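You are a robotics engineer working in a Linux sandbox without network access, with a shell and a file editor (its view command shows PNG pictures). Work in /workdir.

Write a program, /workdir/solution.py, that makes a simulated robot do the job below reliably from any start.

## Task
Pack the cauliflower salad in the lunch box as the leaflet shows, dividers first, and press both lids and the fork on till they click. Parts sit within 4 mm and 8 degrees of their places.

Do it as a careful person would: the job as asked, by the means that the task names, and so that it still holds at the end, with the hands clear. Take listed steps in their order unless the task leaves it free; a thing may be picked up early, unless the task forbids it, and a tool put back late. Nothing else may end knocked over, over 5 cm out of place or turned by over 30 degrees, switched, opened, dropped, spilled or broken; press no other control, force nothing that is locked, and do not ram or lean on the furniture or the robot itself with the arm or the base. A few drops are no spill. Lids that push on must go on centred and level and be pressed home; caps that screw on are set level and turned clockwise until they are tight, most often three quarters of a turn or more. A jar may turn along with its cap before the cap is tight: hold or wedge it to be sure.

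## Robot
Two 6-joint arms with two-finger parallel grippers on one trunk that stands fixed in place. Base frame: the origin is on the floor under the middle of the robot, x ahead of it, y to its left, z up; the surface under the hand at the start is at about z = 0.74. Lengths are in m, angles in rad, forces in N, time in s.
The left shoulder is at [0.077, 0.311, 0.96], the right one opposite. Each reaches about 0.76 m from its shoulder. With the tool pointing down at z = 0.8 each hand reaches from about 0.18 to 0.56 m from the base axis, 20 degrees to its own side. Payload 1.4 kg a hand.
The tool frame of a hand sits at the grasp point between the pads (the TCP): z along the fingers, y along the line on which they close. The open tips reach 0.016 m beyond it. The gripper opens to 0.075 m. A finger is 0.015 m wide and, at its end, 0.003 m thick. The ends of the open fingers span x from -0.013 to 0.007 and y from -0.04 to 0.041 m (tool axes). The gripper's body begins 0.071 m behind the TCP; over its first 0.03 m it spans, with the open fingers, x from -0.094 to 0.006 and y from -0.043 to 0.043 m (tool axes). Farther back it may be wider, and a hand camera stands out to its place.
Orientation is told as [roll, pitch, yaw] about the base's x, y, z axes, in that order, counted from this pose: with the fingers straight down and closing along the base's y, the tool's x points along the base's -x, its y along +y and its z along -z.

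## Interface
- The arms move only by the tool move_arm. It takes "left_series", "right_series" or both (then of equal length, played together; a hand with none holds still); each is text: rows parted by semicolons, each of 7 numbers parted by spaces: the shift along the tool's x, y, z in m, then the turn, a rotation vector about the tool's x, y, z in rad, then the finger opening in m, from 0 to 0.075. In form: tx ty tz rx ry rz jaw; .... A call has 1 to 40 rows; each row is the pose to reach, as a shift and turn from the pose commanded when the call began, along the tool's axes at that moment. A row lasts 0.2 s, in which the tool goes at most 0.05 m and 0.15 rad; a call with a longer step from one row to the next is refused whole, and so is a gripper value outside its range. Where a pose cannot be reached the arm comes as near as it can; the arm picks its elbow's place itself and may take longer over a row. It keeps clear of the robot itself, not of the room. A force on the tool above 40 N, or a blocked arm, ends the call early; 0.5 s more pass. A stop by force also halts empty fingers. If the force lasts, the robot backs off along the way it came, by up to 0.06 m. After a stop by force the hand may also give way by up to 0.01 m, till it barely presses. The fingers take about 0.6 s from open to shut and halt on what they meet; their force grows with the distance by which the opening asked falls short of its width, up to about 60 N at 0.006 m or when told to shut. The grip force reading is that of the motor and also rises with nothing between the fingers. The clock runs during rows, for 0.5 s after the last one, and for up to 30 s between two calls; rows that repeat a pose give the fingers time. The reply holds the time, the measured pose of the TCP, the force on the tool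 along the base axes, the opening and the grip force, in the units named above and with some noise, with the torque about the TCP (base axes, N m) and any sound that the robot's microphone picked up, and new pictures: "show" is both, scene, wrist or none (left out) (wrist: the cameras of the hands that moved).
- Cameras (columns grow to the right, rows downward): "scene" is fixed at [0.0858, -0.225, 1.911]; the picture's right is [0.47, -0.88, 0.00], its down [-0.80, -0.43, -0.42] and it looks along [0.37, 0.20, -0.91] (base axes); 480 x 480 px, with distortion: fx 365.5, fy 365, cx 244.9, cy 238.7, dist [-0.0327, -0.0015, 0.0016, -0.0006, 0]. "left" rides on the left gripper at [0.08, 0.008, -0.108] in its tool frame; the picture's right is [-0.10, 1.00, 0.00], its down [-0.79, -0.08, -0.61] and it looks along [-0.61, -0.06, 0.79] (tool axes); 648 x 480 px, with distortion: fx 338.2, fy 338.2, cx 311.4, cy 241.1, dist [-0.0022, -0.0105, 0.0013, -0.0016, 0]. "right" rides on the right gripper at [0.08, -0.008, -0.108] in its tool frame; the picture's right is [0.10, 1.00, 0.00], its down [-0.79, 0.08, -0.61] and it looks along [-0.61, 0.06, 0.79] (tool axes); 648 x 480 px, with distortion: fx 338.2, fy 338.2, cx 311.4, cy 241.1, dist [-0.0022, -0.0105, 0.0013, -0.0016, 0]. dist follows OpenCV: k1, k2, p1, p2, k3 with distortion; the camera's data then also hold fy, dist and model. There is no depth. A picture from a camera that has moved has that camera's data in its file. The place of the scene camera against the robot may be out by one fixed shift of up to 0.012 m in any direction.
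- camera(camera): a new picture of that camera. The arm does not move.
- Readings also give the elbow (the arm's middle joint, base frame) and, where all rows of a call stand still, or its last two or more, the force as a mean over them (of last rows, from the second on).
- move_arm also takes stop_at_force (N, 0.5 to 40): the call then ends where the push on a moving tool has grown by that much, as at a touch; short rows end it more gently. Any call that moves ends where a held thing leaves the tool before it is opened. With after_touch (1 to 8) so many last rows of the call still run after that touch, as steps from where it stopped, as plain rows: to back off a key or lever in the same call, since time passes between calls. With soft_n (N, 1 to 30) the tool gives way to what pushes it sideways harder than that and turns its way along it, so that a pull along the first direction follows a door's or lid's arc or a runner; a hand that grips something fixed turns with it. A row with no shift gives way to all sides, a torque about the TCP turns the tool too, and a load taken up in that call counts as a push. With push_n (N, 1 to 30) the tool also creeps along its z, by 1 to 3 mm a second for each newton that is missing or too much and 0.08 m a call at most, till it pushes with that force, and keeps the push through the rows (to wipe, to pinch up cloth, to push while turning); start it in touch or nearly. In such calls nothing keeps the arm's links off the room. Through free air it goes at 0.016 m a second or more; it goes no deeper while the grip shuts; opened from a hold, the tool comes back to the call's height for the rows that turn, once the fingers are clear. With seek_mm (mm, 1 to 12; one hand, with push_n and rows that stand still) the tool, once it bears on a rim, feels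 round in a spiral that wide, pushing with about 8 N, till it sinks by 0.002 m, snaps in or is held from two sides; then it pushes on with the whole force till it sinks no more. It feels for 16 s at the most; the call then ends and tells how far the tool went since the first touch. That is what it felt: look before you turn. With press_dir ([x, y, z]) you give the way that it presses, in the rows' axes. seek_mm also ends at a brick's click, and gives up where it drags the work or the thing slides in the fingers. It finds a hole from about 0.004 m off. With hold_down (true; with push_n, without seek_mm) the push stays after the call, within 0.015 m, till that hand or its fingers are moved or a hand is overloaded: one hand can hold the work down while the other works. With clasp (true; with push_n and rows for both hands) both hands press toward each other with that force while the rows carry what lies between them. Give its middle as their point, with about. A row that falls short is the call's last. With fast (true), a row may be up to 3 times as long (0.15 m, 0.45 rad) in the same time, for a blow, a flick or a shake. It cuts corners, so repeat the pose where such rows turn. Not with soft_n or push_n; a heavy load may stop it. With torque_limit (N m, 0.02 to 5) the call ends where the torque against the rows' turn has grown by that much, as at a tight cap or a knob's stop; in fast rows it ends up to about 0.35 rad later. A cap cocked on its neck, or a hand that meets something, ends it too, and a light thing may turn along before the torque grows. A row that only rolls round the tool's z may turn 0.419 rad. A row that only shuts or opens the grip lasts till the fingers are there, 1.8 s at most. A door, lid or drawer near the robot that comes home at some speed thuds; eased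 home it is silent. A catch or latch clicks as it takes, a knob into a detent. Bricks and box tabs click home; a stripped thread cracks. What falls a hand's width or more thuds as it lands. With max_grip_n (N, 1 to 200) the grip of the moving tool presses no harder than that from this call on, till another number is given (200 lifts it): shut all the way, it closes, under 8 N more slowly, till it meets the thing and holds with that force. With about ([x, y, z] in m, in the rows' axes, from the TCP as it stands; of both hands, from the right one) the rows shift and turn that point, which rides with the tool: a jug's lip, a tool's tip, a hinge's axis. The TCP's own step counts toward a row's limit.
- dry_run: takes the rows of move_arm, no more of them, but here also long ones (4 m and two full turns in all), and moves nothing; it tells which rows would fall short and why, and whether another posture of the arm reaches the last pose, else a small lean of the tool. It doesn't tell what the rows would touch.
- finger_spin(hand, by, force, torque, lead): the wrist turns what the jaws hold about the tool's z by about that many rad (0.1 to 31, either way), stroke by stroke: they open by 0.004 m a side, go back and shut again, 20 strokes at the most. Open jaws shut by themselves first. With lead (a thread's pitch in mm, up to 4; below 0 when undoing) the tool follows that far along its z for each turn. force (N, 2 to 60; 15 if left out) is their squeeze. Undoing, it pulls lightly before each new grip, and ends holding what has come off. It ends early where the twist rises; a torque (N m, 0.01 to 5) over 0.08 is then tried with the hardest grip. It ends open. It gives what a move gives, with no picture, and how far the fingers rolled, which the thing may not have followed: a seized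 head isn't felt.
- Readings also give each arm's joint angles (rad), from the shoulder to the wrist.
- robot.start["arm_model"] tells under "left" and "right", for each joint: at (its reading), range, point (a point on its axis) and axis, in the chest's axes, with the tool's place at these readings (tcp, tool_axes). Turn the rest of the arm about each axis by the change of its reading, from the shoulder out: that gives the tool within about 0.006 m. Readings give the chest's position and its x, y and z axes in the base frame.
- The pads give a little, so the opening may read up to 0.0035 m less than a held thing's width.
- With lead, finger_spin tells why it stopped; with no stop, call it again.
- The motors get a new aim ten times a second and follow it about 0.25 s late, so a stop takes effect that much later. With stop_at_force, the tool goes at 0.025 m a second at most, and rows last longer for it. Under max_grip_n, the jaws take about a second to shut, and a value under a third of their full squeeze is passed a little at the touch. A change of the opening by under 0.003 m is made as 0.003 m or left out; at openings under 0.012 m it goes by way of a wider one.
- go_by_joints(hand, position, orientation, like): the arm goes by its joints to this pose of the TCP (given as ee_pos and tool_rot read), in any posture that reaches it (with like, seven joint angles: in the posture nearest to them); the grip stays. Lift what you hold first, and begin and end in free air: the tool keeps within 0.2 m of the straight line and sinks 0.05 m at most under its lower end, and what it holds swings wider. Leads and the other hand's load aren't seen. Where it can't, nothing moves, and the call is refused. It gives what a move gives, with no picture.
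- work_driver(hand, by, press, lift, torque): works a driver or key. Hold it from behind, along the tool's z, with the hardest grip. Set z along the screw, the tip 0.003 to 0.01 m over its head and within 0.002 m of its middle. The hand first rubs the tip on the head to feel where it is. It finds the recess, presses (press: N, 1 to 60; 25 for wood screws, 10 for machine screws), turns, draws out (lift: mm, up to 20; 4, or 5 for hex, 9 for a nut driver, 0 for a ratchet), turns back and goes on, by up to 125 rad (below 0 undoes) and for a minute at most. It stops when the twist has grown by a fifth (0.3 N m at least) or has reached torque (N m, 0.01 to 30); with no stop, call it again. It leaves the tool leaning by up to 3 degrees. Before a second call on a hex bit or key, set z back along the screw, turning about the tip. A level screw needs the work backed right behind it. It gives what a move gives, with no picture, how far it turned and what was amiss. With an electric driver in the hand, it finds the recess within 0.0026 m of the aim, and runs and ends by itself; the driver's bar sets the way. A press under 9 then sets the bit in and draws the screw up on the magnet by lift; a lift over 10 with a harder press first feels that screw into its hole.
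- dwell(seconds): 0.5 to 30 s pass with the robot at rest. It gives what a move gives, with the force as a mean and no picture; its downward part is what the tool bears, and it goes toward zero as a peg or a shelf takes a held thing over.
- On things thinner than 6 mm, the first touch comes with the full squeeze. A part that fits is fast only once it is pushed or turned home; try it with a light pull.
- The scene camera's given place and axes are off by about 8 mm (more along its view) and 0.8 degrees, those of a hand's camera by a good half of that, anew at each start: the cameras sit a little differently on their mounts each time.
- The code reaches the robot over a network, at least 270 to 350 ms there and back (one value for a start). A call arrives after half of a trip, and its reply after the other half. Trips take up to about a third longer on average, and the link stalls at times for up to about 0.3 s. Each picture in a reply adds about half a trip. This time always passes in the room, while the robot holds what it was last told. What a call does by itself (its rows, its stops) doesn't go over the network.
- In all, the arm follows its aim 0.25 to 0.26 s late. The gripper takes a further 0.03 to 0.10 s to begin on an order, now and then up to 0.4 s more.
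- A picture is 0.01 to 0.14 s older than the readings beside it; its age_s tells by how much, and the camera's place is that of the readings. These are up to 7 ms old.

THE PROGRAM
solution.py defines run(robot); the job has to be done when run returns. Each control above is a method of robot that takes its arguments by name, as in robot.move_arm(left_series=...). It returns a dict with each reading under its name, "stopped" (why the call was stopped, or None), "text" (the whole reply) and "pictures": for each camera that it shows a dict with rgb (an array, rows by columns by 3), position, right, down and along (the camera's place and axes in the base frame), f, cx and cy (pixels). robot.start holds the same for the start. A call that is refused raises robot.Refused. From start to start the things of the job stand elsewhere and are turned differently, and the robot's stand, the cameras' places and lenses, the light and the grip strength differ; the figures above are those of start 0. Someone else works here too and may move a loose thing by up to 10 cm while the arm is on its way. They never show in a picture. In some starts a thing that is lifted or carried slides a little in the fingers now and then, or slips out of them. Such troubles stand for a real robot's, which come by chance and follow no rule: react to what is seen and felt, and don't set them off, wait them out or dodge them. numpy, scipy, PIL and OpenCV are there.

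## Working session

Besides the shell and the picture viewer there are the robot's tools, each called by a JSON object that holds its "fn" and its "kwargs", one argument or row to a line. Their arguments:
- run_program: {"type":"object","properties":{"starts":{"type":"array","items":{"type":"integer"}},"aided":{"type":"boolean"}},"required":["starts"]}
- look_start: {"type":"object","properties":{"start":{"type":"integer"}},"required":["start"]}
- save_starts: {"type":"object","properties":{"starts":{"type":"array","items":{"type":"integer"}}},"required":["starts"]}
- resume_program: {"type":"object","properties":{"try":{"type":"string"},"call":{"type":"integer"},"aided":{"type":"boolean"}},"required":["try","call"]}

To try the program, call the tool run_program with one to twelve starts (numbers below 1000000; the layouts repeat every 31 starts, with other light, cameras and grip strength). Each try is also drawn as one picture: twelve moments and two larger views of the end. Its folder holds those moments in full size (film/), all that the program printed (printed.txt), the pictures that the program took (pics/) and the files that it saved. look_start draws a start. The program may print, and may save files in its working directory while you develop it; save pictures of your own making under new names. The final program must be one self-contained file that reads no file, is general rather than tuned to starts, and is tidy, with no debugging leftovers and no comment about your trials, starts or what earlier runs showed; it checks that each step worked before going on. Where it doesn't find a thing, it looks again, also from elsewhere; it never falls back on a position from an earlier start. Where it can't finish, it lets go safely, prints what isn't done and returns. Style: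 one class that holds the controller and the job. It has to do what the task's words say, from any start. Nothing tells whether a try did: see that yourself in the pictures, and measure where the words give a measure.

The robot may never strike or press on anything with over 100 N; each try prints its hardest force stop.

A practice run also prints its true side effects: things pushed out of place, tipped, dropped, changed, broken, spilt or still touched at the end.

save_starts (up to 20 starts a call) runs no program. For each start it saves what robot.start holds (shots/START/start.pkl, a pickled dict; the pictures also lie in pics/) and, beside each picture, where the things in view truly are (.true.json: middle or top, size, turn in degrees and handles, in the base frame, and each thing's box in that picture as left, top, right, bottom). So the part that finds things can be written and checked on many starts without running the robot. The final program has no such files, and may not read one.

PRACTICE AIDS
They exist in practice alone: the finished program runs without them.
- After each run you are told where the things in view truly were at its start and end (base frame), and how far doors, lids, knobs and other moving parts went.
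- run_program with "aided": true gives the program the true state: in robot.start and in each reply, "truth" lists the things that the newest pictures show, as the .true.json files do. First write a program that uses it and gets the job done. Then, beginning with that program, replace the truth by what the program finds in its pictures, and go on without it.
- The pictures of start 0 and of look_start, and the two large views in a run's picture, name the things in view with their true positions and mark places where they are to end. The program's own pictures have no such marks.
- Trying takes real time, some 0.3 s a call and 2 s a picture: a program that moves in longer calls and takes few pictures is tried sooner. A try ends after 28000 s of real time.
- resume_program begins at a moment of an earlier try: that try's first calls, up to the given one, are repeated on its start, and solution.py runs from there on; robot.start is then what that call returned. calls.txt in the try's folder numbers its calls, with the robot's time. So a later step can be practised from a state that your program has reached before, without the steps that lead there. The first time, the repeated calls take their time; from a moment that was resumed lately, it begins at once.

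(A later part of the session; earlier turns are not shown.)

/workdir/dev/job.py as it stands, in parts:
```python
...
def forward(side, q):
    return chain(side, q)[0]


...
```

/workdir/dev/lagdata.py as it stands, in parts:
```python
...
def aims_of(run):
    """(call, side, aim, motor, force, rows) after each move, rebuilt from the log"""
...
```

```bash
cd /workdir/dev && cat > s91.py <<'E'
import glob,re,collections,numpy as np
D=collections.defaultdict(list)
for f in sorted(glob.glob('/workdir/runs/0[23]*_start*/printed.txt')):
    if f.split('/')[-2]<'024': continue
    k=None;last=None
    for l in open(f):
        m=re.search(r'PICK (.*?) \[',l)
        if m: k=m.group(1)
        m=re.search(r'down \[(.*?)\]',l)
        if m: last=float(m.group(1).split(',')[2])
        m=re.search(r'let go est\[(.*?)\]',l)
        if m: D[k].append((last,float(m.group(1).split(',')[2])))
for k,v in D.items(): print(k,len(v),'down',np.sort([a for a,b in v]).round(1).tolist()[-14:],'\n    letgo',np.sort([b for a,b in v]).round(1).tolist()[-14:])
E
python s91.py; sed -n '/DONE divider/,/DONE floret/p' ../runs/033_start41/printed.txt | cut -c1-190 | head -90
```

```text
divider 28 down [1.5, 1.5, 1.7, 1.7, 1.8, 1.8, 1.9, 1.9, 1.9, 2.0, 2.1, 2.9, 2.9, 3.7] 
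    letgo [1.4, 1.6, 1.7, 1.7, 1.8, 1.8, 1.9, 1.9, 1.9, 2.1, 2.2, 2.4, 2.9, 2.9]
floret 78 down [1.1, 1.3, 1.3, 1.3, 1.6, 1.6, 1.8, 1.9, 2.1, 2.1, 2.4, 2.5, 6.9, 6.9] 
    letgo [2.4, 2.5, 2.9, 3.2, 4.3, 4.8, 5.2, 5.4, 5.6, 5.7, 6.8, 7.3, 8.4, 8.5]
cucumber chunk 45 down [1.0, 1.1, 1.2, 1.3, 1.5, 1.6, 1.7, 2.2, 2.2, 3.1, 3.2, 3.2, 3.5, 4.9] 
    letgo [6.5, 6.5, 6.8, 6.9, 9.2, 10.8, 12.0, 14.9, 16.8, 17.8, 21.2, 21.9, 22.2, 24.7]
corn cup 8 down [-0.8, -0.2, -0.1, 0.2, 0.7, 0.8, 1.0, 1.5] 
    letgo [-0.8, -0.2, -0.2, 0.2, 0.7, 0.8, 1.1, 1.5]
dressing pot 8 down [-0.1, 0.0, 0.0, 0.2, 0.7, 0.8, 1.3, 1.5] 
    letgo [-0.1, 0.0, -0.0, 0.2, 0.7, 0.8, 1.3, 1.5]
dressing pot lid 10 down [-0.2, 1.1, 1.2, 1.4, 1.9, 3.8, 3.8, 5.1, 5.7, 6.1] 
    letgo [-0.2, 1.0, 1.2, 1.5, 1.9, 3.4, 3.4, 3.5, 3.6, 4.6]
lunch box lid 7 down [-1.1, -0.0, 0.1, 0.4, 0.5, 0.5, 0.6] 
    letgo [-0.1, 1.0, 1.1, 1.4, 1.5, 1.5, 1.6]
fork 8 down [-0.8, -0.4, 0.1, 0.1, 0.5, 1.4, 1.6, 2.1] 
    letgo [-0.1, 0.7, 0.9, 1.2, 1.5, 2.3, 2.5, 3.4]
126 DONE divider
126 STUDY floret [0.427 0.216]
133   studied [0.39, 0.81, 0.08, 0.43, 0.75, 0.32, 0.28, 0.29, 0.24, 0.23, 0.18, 0.58] e[1.2, 0.2, 1.1] t63/66
133 PICK floret [0.427 0.217] left cost4.7 direct
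135   confirm floret 1 sc0.90 seen0.79 d [0.4, 0.2, -0.0] e[1.5, 0.4, 1.1] t63/66
142   down [-1.2, 0.2, -1.1] [0.2, 0.1, -0.1] att [-46.0, 41.0, 4.0] F [1.0, 0.0, 3.0]
146   grip sc0.90 seen0.73 w 37.4 d [1.2, -0.0, 0.9] [0.0, -0.2, -0.0] e[-0.2, -0.1, -0.6] t0/8
154   down [0.6, -0.8, 1.3] [-0.1, 0.1, 0.1] att [-138.0, -22.0, 5.0] F [0.0, 1.0, 2.0]
155   let go est[0.0, -0.4, 7.3] t0 F [-1.0, 1.0, 2.0]
158   confirm floret 1 sc0.98 seen1.00 d [-1.6, 0.1, 0.0] est[-1.6, 0.0, 0.0] t0 TRUE[-1.0, -0.3, 0.3] t0
158 PICK floret [0.39  0.272] left cost3.0 direct
160   confirm floret 1 sc0.92 seen1.00 d [-0.2, -0.1, 0.1] e[0.4, 0.7, -0.9] t0/0
168   down [0.4, 0.6, -0.8] [0.2, 0.5, -0.2] att [-30.0, 22.0, 11.0] F [-0.0, -1.0, 3.0]
172   grip sc0.69 seen0.69 w 37.4 d [0.4, -0.0, 0.1] [-0.0, -0.1, 0.0] e[0.4, -0.3, -1.1] t0/1
195   down [11.2, -6.6, 25.8] [-1.3, -4.5, -0.4] att [-98.0, 21.0, 11.0] F [-7.0, 3.0, 15.0]
197   grip sc0.60 seen0.70 w 37.4 d [-0.0, -0.0, -0.1] [-0.0, -0.0, 0.0] e[-2.2, 0.6, -5.3] t4/5
197   box sh0.18 seen0.41 d [6.3, -1.3, 3.2] 0.9 z 0.3 e [-2.9, 4.6]
203   down [12.6, -6.7, 25.6] [-1.1, -4.0, 0.6] att [-98.0, 21.0, 11.0] F [-8.0, 3.0, 16.0]
204   PUT FAILED
204   PUT FAILED
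206   grip sc0.77 seen0.70 w 37.4 d [0.3, -0.1, 0.1] [-0.0, -0.1, 0.0] e[-0.8, 0.6, -1.2] t7/7
214   down [-0.7, 1.0, 0.6] [1.1, 0.4, -0.9] att [0.0, 22.0, 11.0] F [2.0, -2.0, -3.0]
216 STUDY floret [0.369 0.   ]
222   studied [0.88, 0.27, 0.29, 0.24, 0.29, 0.33, 0.36, 0.29, 0.25] e[-0.2, -0.3, -0.1] t0/0
222 PICK floret [0.549 0.307] left cost4.2 direct
224   confirm floret 1 sc0.84 seen0.99 d [-1.1, 1.5, 0.1] e[0.2, 1.9, -1.7] t0/0
   ! 233 move_arm ['stopped in row 4 (left hand): the force on the tool passed its limit at 40 N (the readings are from after the stop); the commanded pose is now the measured one']
236   down [-0.2, -0.1, -0.4] [0.6, 0.1, 0.2] att [45.0, 30.0, 11.0] F [-4.0, 1.0, -0.0]
241   grip sc0.47 seen0.61 w 35.9 d [0.0, -0.0, 0.0] [0.0, 0.0, -0.0] e[-1.0, -7.4, -2.2] t6/55
241   box sh0.15 seen0.54 d [6.1, 0.4, 3.7] 1.8 z 0.8 e [5.8, 74.3]
245   box sh0.27 seen0.72 d [10.3, 0.2, 2.9] -0.2 z 0.0 e [11.0, 74.1]
245   PUT FAILED
245   PUT FAILED
249   grip sc0.37 seen0.63 w 35.9 d [-0.0, 0.0, 0.0] [0.0, 0.0, -0.0] e[-6.9, -4.8, -1.0] t6/56
257   down [-2.2, 2.3, -3.2] [0.2, 0.7, -0.0] att [-135.0, 30.0, 12.0] F [6.0, -7.0, -2.0]
259 STUDY floret [ 0.329 -0.16 ]
267   studied [0.58, 0.16, 0.12, 0.18, 0.23, 0.16, 0.43, 0.28, 0.16] e[0.1, -4.2, 1.6] t0/66
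267 PICK floret [0.472 0.31 ] left cost4.0 [ 0.39 -0.06]
270   confirm floret 1 sc0.92 seen1.00 d [0.6, -1.5, -0.0] e[0.3, 1.2, -0.5] t0/0
281   down [1.4, 0.9, 1.4] [0.2, -0.5, 0.2] att [75.0, -15.0, 0.0] F [6.0, 2.0, -2.0]
287   grip sc0.84 seen0.79 w 38.6 d [0.2, 0.0, 0.3] [0.0, -0.0, 0.0] e[-0.8, 1.0, 0.3] t3/2
295   down [-0.4, 1.3, -1.6] [0.4, 1.4, -0.4] att [-150.0, -15.0, 0.0] F [-7.0, 9.0, 5.0]
298   confirm floret 1 sc0.97 seen1.00 d [-2.3, 2.6, 0.0] e[-1.1, 0.6, -0.3] t0/0
298 PICK floret [ 0.387 -0.057] right cost2.5 direct
302   confirm floret 1 sc0.94 seen1.00 d [-0.5, -2.4, 0.1] e[-1.6, -1.9, -0.2] t0/0
311   down [0.0, -0.9, -0.0] [-1.4, -0.8, 0.7] att [-15.0, 15.0, -11.0] F [-1.0, -1.0, 2.0]
315   grip sc0.58 seen0.77 w 38.2 d [0.1, -0.0, 0.0] [-0.0, -0.0, 0.0] e[-0.2, -1.5, -0.2] t0/0
328   down [-0.9, -1.0, -0.7] [0.1, 0.5, -0.1] att [82.0, 17.0, -11.0] F [-9.0, -4.0, 2.0]
329   let go est[-0.1, -0.3, 0.9] t0 F [-8.0, -4.0, 1.0]
332   confirm floret 1 sc0.92 seen0.76 d [-1.9, 1.9, 0.1] est[-2.2, 1.6, 0.1] t0 TRUE[-2.8, 2.6, 0.3] t0
332 INSPECT 1
338   confirm floret 3 sc0.96 seen0.88 d [-0.3, 0.3, 0.2] est[-2.5, 1.9, 0.3] t0 TRUE[-2.9, 2.7, 0.3] t0
338 PICK floret [ 0.56 -0.06] right cost3.3 direct
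340   confirm floret 1 sc0.97 seen0.79 d [0.2, -0.1, 0.0] est[-2.4, 1.8, 0.3] t0 TRUE[-2.9, 2.7, 0.3] t0
349   down [0.5, 0.2, 1.0] [-0.5, -1.1, 0.0] att [81.0, 15.0, -12.0] F [2.0, 1.0, 2.0]
353   grip sc0.66 seen0.74 w 37.8 d [0.4, -0.0, 0.1] [-0.0, -0.1, 0.0] e[0.3, -0.6, 0.6] t0/2
373   down [-0.2, 0.3, -0.2] [1.1, 0.4, 0.7] att [81.0, 14.0, -11.0] F [1.0, 1.0, 3.0]
373   let go est[-0.4, 0.5, 1.4] t1 F [1.0, 1.0, 3.0]
376   confirm floret 1 sc0.95 seen0.76 d [-3.2, 1.9, 0.1] est[-3.5, 1.4, 0.1] t0 TRUE[-3.7, 1.5, 0.3] t0
376 INSPECT 1
382   confirm floret 3 sc0.96 seen0.88 d [-0.3, -0.4, 0.2] est[-3.8, 0.9, 0.3] t0 TRUE[-3.7, 1.6, 0.3] t0
382 PICK floret [ 0.559 -0.061] right cost2.8 direct
384   confirm floret 1 sc0.95 seen0.79 d [0.1, 0.4, 0.1] est[-3.7, 1.3, 0.3] t0 TRUE[-3.8, 1.7, 0.3] t0
393   down [-0.7, -0.2, -0.9] [-1.0, -0.1, 0.2] att [81.0, 15.0, -12.0] F [1.0, 1.0, 2.0]
397   grip sc0.61 seen0.73 w 37.4 d [0.5, -0.0, 0.2] [-0.0, -0.1, 0.0] e[0.1, -0.6, 0.6] t0/1
417   down [1.1, 0.6, -0.2] [1.3, 0.3, 0.4] att [81.0, 14.0, -11.0] F [-5.0, -2.0, 2.0]
421   let go est[0.8, 0.9, 1.4] t1 F [-4.0, -2.0, 2.0]
424   confirm floret 1 sc0.93 seen0.76 d [0.2, 1.4, 0.1] est[-0.0, 1.4, 0.1] t0 TRUE[0.1, 2.2, 0.3] t0
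424 PICK floret [0.625 0.384] left cost4.3 direct
427   confirm floret 1 sc0.85 seen1.00 d [-0.5, 0.4, 0.0] e[0.8, 1.4, -1.1] t0/0
438   down [-7.2, -1.2, -6.4] [0.9, 1.9, 0.1] att [-45.0, 22.0, 11.0] F [-12.0, -2.0, 2.0]
440   PUT FAILED
440   PUT FAILED
442   grip sc0.77 seen0.76 w 37.4 d [-0.1, -0.0, -0.2] [-0.0, -0.0, 0.0] e[-1.2, 1.1, -1.8] t3/4
450   down [-1.1, 0.1, -2.0] [-0.2, -0.1, -0.5] att [1.0, 20.0, 11.0] F [-3.0, 5.0, 6.0]
452 STUDY floret [ 0.389 -0.06 ]
459   studied [0.92] e[-0.5, -1.5, -0.5] t0/0
459 PICK floret [0.62  0.474] left cost4.5 direct
462   confirm floret 1 sc0.89 seen1.00 d [-0.7, -1.1, 0.0] e[-0.7, 0.3, -0.4] t0/0
471   down [-0.5, 0.3, 1.8] [1.3, 0.5, 0.6] att [0.0, 30.0, 11.0] F [1.0, 0.0, 3.0]
475   grip sc0.64 seen0.73 w 37.4 d [0.9, -0.0, 0.7] [-0.0, -0.0, 0.0] e[-0.4, -0.4, 0.3] t2/1
488   down [-0.7, 0.4, -1.6] [0.8, 0.3, 0.3] att [-9.0, 29.0, 11.0] F [-1.0, 1.0, 2.0]
492   let go est[-0.4, 0.2, 4.3] t0 F [-2.0, 2.0, 2.0]
495   confirm floret 1 sc1.00 seen0.56 d [-0.9, -0.7, -0.0] est[-0.8, -0.9, -0.0] t0 TRUE[0.3, -0.1, 0.3] t0
495 PICK floret [ 0.388 -0.06 ] right cost2.5 direct
498   confirm floret 1 sc0.94 seen1.00 d [-0.0, 0.1, 0.0] e[-0.5, -1.4, -0.5] t0/0
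509   down [0.3, -0.0, 0.5] [-0.0, 0.0, -0.3] att [-60.0, 15.0, 11.0] F [4.0, 3.0, -3.0]
514   grip sc0.66 seen0.74 w 37.1 d [-0.1, -0.0, -0.1] [0.0, -0.0, -0.0] e[-1.5, -0.4, -1.0] t0/2
522   down [2.6, 0.8, 1.6] [0.9, -0.4, -0.3] att [81.0, 15.0, 11.0] F [-8.0, -4.0, 0.0]
525   let go est[-0.0, -0.0, 0.3] t0 F [3.0, 2.0, -2.0]
```

```bash
cd /workdir/dev && cat lagdata.py s89.py; OMP_NUM_THREADS=1 python lagdata.py 033_start41 left 170 200 | cut -c1-220
```

```text
from vw import *
def aims_of(run):
    """(call, side, aim, motor, force, rows) after each move, rebuilt from the log"""
    L=load('/workdir/runs/'+run);cmd={s:forward(s,read_joints(s,L[0][2])) for s in('left','right')};out=[]
    for i,(a,b,r) in enumerate(L):
        if a=='move_arm':
            for s in cmd:
                if s+'_series' in b:
                    rows=np.array([[float(x) for x in row.split()] for row in b[s+'_series'].split(';')])
                    P=cmd[s]@np.array([moved(np.eye(4),row[:6]) for row in rows]);cmd[s]=P[-1]
                    out.append(Record(n=i,side=s,aims=backward(s,P),aim=backward(s,cmd[s]),q=read_joints(s,r),F=np.array(r.get(s+'_mean force',r[s+'_ft_force'])),stopped=r['stopped']))
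        if a=='go_by_joints':
            o=b['orientation'];cmd[b['hand']]=frame(attitude(o[2],-o[1],o[0]),b['position'])
    return out
if __name__=='__main__':
    run,side,a,b=sys.argv[1],sys.argv[2],int(sys.argv[3]),int(sys.argv[4]);last=None
    for f in sorted(glob.glob('/workdir/runs/%s/ck*.pkl'%run),key=lambda f:int(f.split('ck')[-1][:-4]))[:14]:
        A=[x for x in pickle.load(open(f,'rb'))['arms'] if x.side==side][0];print(f.split('/')[-1],np.rint(A.lag*1e3).astype(int).tolist())
    for m in aims_of(run):
        if m.side!=side: continue
        if a<=m.n<=b and last is not None:
            print('%4d'%m.n,'q',' '.join('%5.2f'%x for x in m.q[1:4]),'| dq',' '.join('%5.0f'%x for x in (m.q-last.q)*1e3),'| lag',' '.join('%4.0f'%x for x in (m.aim-m.q)*1e3),'| F',m.F.round(0))
        last=m
import glob,re,numpy as np,pickle
from devrun import *
for run in sorted(glob.glob('/workdir/runs/02[4-9]*')+glob.glob('/workdir/runs/03*')):
    D=[]
    for l in open(run+'/printed.txt'):
        m=re.search(r'down \[(.*?)\]',l)
        if m: D.append([float(x) for x in m.group(1).split(',')])
    cks=glob.glob(run+'/ck*.pkl')
    if not D or not cks: continue
    D=np.array(D);D=D[D[:,2]<10];h=np.hypot(D[:,0],D[:,1])
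    lag=np.array([[a.lag for a in pickle.load(open(f,'rb'))['arms']] for f in cks]).reshape(-1,2,6)/FRICTION_LAG
    print(run[-11:],len(D),'med %.1f p90 %.1f max %.1f n>3: %d'%(np.median(h),np.percentile(h,90),h.max(),(h>3).sum()),'lag min',lag.min((0,1)).round(1),'max',lag.max((0,1)).round(1))
ck72.pkl [[-9, -35, -19, -21, -18, -15], [9, 25, 13, 21, 18, 15]]
ck97.pkl [[-9, -35, -19, -21, -18, -15], [9, 25, 13, 21, 18, 15]]
ck126.pkl [[-9, -35, -19, -21, -18, -15], [9, 25, 13, 21, 18, 15]]
ck133.pkl [[-9, -35, -19, -21, -18, -15], [9, 25, 13, 21, 18, 15]]
ck158.pkl [[-9, -35, -19, -25, -18, -15], [9, 25, 14, 21, 18, 17]]
ck222.pkl [[-9, -40, -16, -16, -18, -27], [11, 86, 49, 69, 28, 17]]
ck267.pkl [[-9, -44, -17, -26, -17, -22], [11, 74, 25, 69, 22, 15]]
ck298.pkl [[-9, -42, -17, -21, -16, -19], [11, 62, 12, 66, 21, 18]]
ck338.pkl [[-9, -42, -17, -21, -16, -19], [11, 62, 12, 66, 21, 18]]
ck382.pkl [[-9, -42, -17, -21, -16, -19], [11, 62, 12, 66, 21, 18]]
ck424.pkl [[-9, -42, -17, -21, -16, -19], [11, 62, 12, 66, 21, 18]]
ck459.pkl [[-9, -42, -21, -24, -16, -18], [11, 44, 14, 60, 21, 18]]
ck495.pkl [[-9, -41, -21, -20, -16, -20], [11, 31, 13, 55, 20, 18]]
ck534.pkl [[-9, -41, -21, -20, -16, -20], [11, 31, 13, 55, 20, 18]]
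 170 q  0.18  0.68  0.31 | dq     2  -217   -91   305    -1    -0 | lag    2  -29  -19   19  -11   11 | F [-0. -1. -4.]
 171 q  1.02 -0.71  0.93 | dq  -370   838 -1390   619  -288   684 | lag   -6   33  -37   31  -20   17 | F [-11.   6.  -1.]
 173 q  1.04 -0.71  0.91 | dq     0    22    -5   -22   -23     2 | lag   -5   25  -10  -28  -14   12 | F [-9.  5. -0.]
 174 q  1.10 -0.71  0.88 | dq    -1    55    -1   -24     1    -1 | lag   -4   21   -9  -28  -12   14 | F [-9.  5.  0.]
 175 q  1.09 -0.65  0.75 | dq     0    -9    63  -132    -1    13 | lag   -4   26   46   -8  -12   11 | F [ 6. -3.  8.]
 176 q  1.09 -0.65  0.76 | dq    -0     3    -6     7     1    -2 | lag   -4   42   23   64  -13  -22 | F [-5.  3.  5.]
 177 q  1.08 -0.62  0.73 | dq    -1   -14    30   -26     1    -1 | lag   -3   35   43   46  -14  -30 | F [ 7. -3.  8.]
 178 q  1.08 -0.63  0.73 | dq     1     1    -1    -1     4    -1 | lag   -5   50   22   73   18  -34 | F [ 2. -1.  7.]
 180 q  1.12 -0.72  0.81 | dq    -3    42   -93    80     6    11 | lag   -2   59  -14   41   22   19 | F [-11.   5.   4.]
 181 q  1.11 -0.68  0.74 | dq    -0    -9    38   -75    15     7 | lag   -2   41   49   13   13    6 | F [ 4. -3.  9.]
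 182 q  1.11 -0.68  0.74 | dq     0     1    -3     6     3   -10 | lag   -2   58   29   85   10  -37 | F [-2.  1.  8.]
 183 q  1.11 -0.68  0.74 | dq    -1    -0     1    -1    -4    -0 | lag   -1   65   26   96  -22  -25 | F [-1.  1.  8.]
 185 q  1.20 -0.89  0.92 | dq    17    92  -202   175   -41    73 | lag   10   64   16   40  -14   10 | F [-12.   5.   6.]
 186 q  1.19 -0.85  0.87 | dq    -0   -16    38   -42    10   -27 | lag    7   62   53   -7   27  -16 | F [ 4. -3. 13.]
 187 q  1.19 -0.85  0.89 | dq    -1     4    -7    13     2    23 | lag    8   79   38   58   30    8 | F [-9.  3. 10.]
 188 q  1.19 -0.86  0.89 | dq    -0     1    -2     3     1     2 | lag    8   87   33   67   31    6 | F [-9.  3.  9.]
 190 q  1.25 -0.98  0.98 | dq    -0    59  -127    93     1    12 | lag    8   88   14   43   37    9 | F [-10.   4.  10.]
 191 q  1.24 -0.94  0.91 | dq     0   -12    42   -71    15     2 | lag    8   72   59   19   24    6 | F [ 0. -2. 13.]
 192 q  1.24 -0.95  0.94 | dq    -1     4   -14    29   -10     4 | lag    8   93   50   67  -13    2 | F [-9.  3. 12.]
 193 q  1.24 -0.95  0.94 | dq     0    -4     9    -4    -2     0 | lag    8  110   27   87   -9    2 | F [-1. -1. 14.]
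 194 q  1.21 -0.87  0.86 | dq     2   -32    76   -77    -1     1 | lag    6  101   69    5   -8    1 | F [-1. -0. 17.]
 195 q  1.21 -0.87  0.87 | dq    -0     4    -5     8     0     2 | lag    6  127   42   81   -8   -1 | F [-7.  3. 15.]
 196 q  1.20 -0.86  0.85 | dq     0    -9    17   -21    -1    -0 | lag    6   79   72  -36   -7   -1 | F [ 2. -1. 16.]
 198 q  1.28 -1.03  0.99 | dq    -0    76  -171   147    -7     0 | lag    6   83   59   45   -0   -1 | F [-10.   4.  12.]
 199 q  1.28 -1.03  1.01 | dq    -2     1    -4    14     5   -15 | lag    8  109   40   67   37  -25 | F [-8.  4. 14.]
 200 q  1.26 -0.98  0.94 | dq    -1   -18    50   -71    17    -0 | lag    9   90   51   38   23  -22 | F [-2.  0. 14.]
```

```bash
cd /workdir/dev && cat > s92.py <<'E'
from lagdata import *
import collections
D=collections.defaultdict(list)
for run in ['024_start32','025_start33','025_start34','025_start35','025_start36','033_start39','033_start40','033_start42']:
    M=aims_of(run)
    for side in('left','right'):
        last=None;way=np.zeros(6)
        for m in M:
            if m.side!=side: continue
            if last is not None:
                dq=m.q-last.q;da=m.aim-last.aim;lag=m.aim-m.q
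                if np.abs(dq).max()<.15 and forward(side,m.q)[2,3]>.775 and abs(m.F[2])<12:
                    for j in range(6):
                        if abs(da[j])>.004 and da[j]*lag[j]>0:
                            rev=da[j]*(last.aim[j]-last.q[j])<0
                            big=abs(dq[j])>.015
                            D[j,int(da[j]>0),bool(rev),bool(big)].append((lag[j],m.q[1],m.q[2],dq[j]))
            last=m
for k in sorted(D):
    v=np.array(D[k]);
    if len(v)>10: print(k,len(v),np.rint(np.percentile(v[:,0],[5,25,50,75,95])*1e3).astype(int).tolist(),'corr q1 %.2f'%np.corrcoef(v[:,0],v[:,1])[0,1],'slope %.1f'%(np.polyfit(v[:,1],v[:,0],1)[0]*1e3))
E
OMP_NUM_THREADS=1 python s92.py
```

```text
(0, 1, False, False) 13 [7, 8, 10, 19, 24] corr q1 0.22 slope 6.6
(1, 0, False, False) 20 [-61, -50, -43, -39, -35] corr q1 -0.45 slope -27.5
(1, 0, True, False) 82 [-51, -44, -40, -37, -33] corr q1 -0.56 slope -17.8
(1, 0, True, True) 47 [-46, -40, -36, -27, -21] corr q1 -0.81 slope -21.0
(1, 1, False, False) 128 [22, 27, 33, 40, 62] corr q1 0.25 slope 18.8
(1, 1, False, True) 889 [14, 21, 25, 28, 34] corr q1 0.64 slope 14.3
(1, 1, True, False) 24 [19, 24, 26, 29, 43] corr q1 0.44 slope 10.5
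(1, 1, True, True) 131 [11, 19, 23, 27, 31] corr q1 0.50 slope 9.5
(2, 0, False, False) 19 [-39, -33, -29, -20, -10] corr q1 -0.07 slope -2.7
(2, 0, False, True) 34 [-34, -26, -23, -17, -12] corr q1 0.26 slope 6.9
(2, 0, True, False) 45 [-33, -26, -22, -15, -1] corr q1 -0.29 slope -19.2
(2, 0, True, True) 69 [-34, -22, -16, -9, -4] corr q1 0.14 slope 7.9
(2, 1, False, False) 86 [17, 19, 26, 35, 43] corr q1 0.30 slope 13.8
(2, 1, False, True) 514 [5, 11, 15, 19, 29] corr q1 0.23 slope 5.5
(2, 1, True, False) 29 [7, 14, 18, 26, 37] corr q1 0.06 slope 2.9
(2, 1, True, True) 302 [3, 11, 15, 20, 28] corr q1 0.04 slope 1.6
(3, 0, False, False) 161 [-54, -31, -24, -20, -15] corr q1 -0.20 slope -11.2
(3, 0, False, True) 1037 [-33, -25, -21, -16, -11] corr q1 -0.00 slope -0.1
(3, 0, True, False) 64 [-38, -30, -24, -18, -15] corr q1 -0.06 slope -3.1
(3, 0, True, True) 323 [-33, -25, -21, -17, -12] corr q1 -0.08 slope -2.4
(3, 1, False, False) 13 [17, 22, 26, 37, 44] corr q1 -0.46 slope -42.3
(3, 1, False, True) 19 [12, 17, 23, 28, 31] corr q1 -0.02 slope -0.4
(3, 1, True, False) 90 [14, 18, 23, 26, 30] corr q1 0.10 slope 2.7
(3, 1, True, True) 70 [9, 13, 18, 23, 29] corr q1 0.15 slope 7.6
(4, 0, False, False) 85 [-23, -20, -18, -16, -13] corr q1 -0.05 slope -0.7
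(4, 0, False, True) 17 [-28, -19, -17, -15, -14] corr q1 -0.41 slope -16.7
(4, 0, True, False) 115 [-23, -19, -17, -15, -9] corr q1 -0.19 slope -3.4
(4, 0, True, True) 29 [-23, -18, -16, -12, -6] corr q1 -0.35 slope -7.5
(4, 1, False, False) 104 [14, 16, 17, 20, 31] corr q1 0.11 slope 2.1
(4, 1, True, False) 136 [12, 15, 17, 19, 21] corr q1 -0.01 slope -0.2
(4, 1, True, True) 41 [10, 14, 16, 19, 27] corr q1 -0.30 slope -5.4
(5, 0, False, False) 114 [-20, -16, -14, -12, -9] corr q1 0.02 slope 0.3
(5, 0, False, True) 17 [-19, -16, -15, -13, -10] corr q1 0.44 slope 3.4
(5, 0, True, False) 304 [-20, -17, -14, -12, -9] corr q1 -0.11 slope -1.5
(5, 0, True, True) 102 [-19, -15, -13, -10, -7] corr q1 -0.11 slope -2.2
(5, 1, False, False) 144 [10, 13, 15, 17, 20] corr q1 0.06 slope 1.0
(5, 1, False, True) 24 [10, 14, 16, 18, 23] corr q1 0.16 slope 2.1
(5, 1, True, False) 304 [9, 12, 14, 17, 21] corr q1 0.17 slope 2.4
(5, 1, True, True) 111 [8, 11, 13, 15, 19] corr q1 0.20 slope 2.4
```

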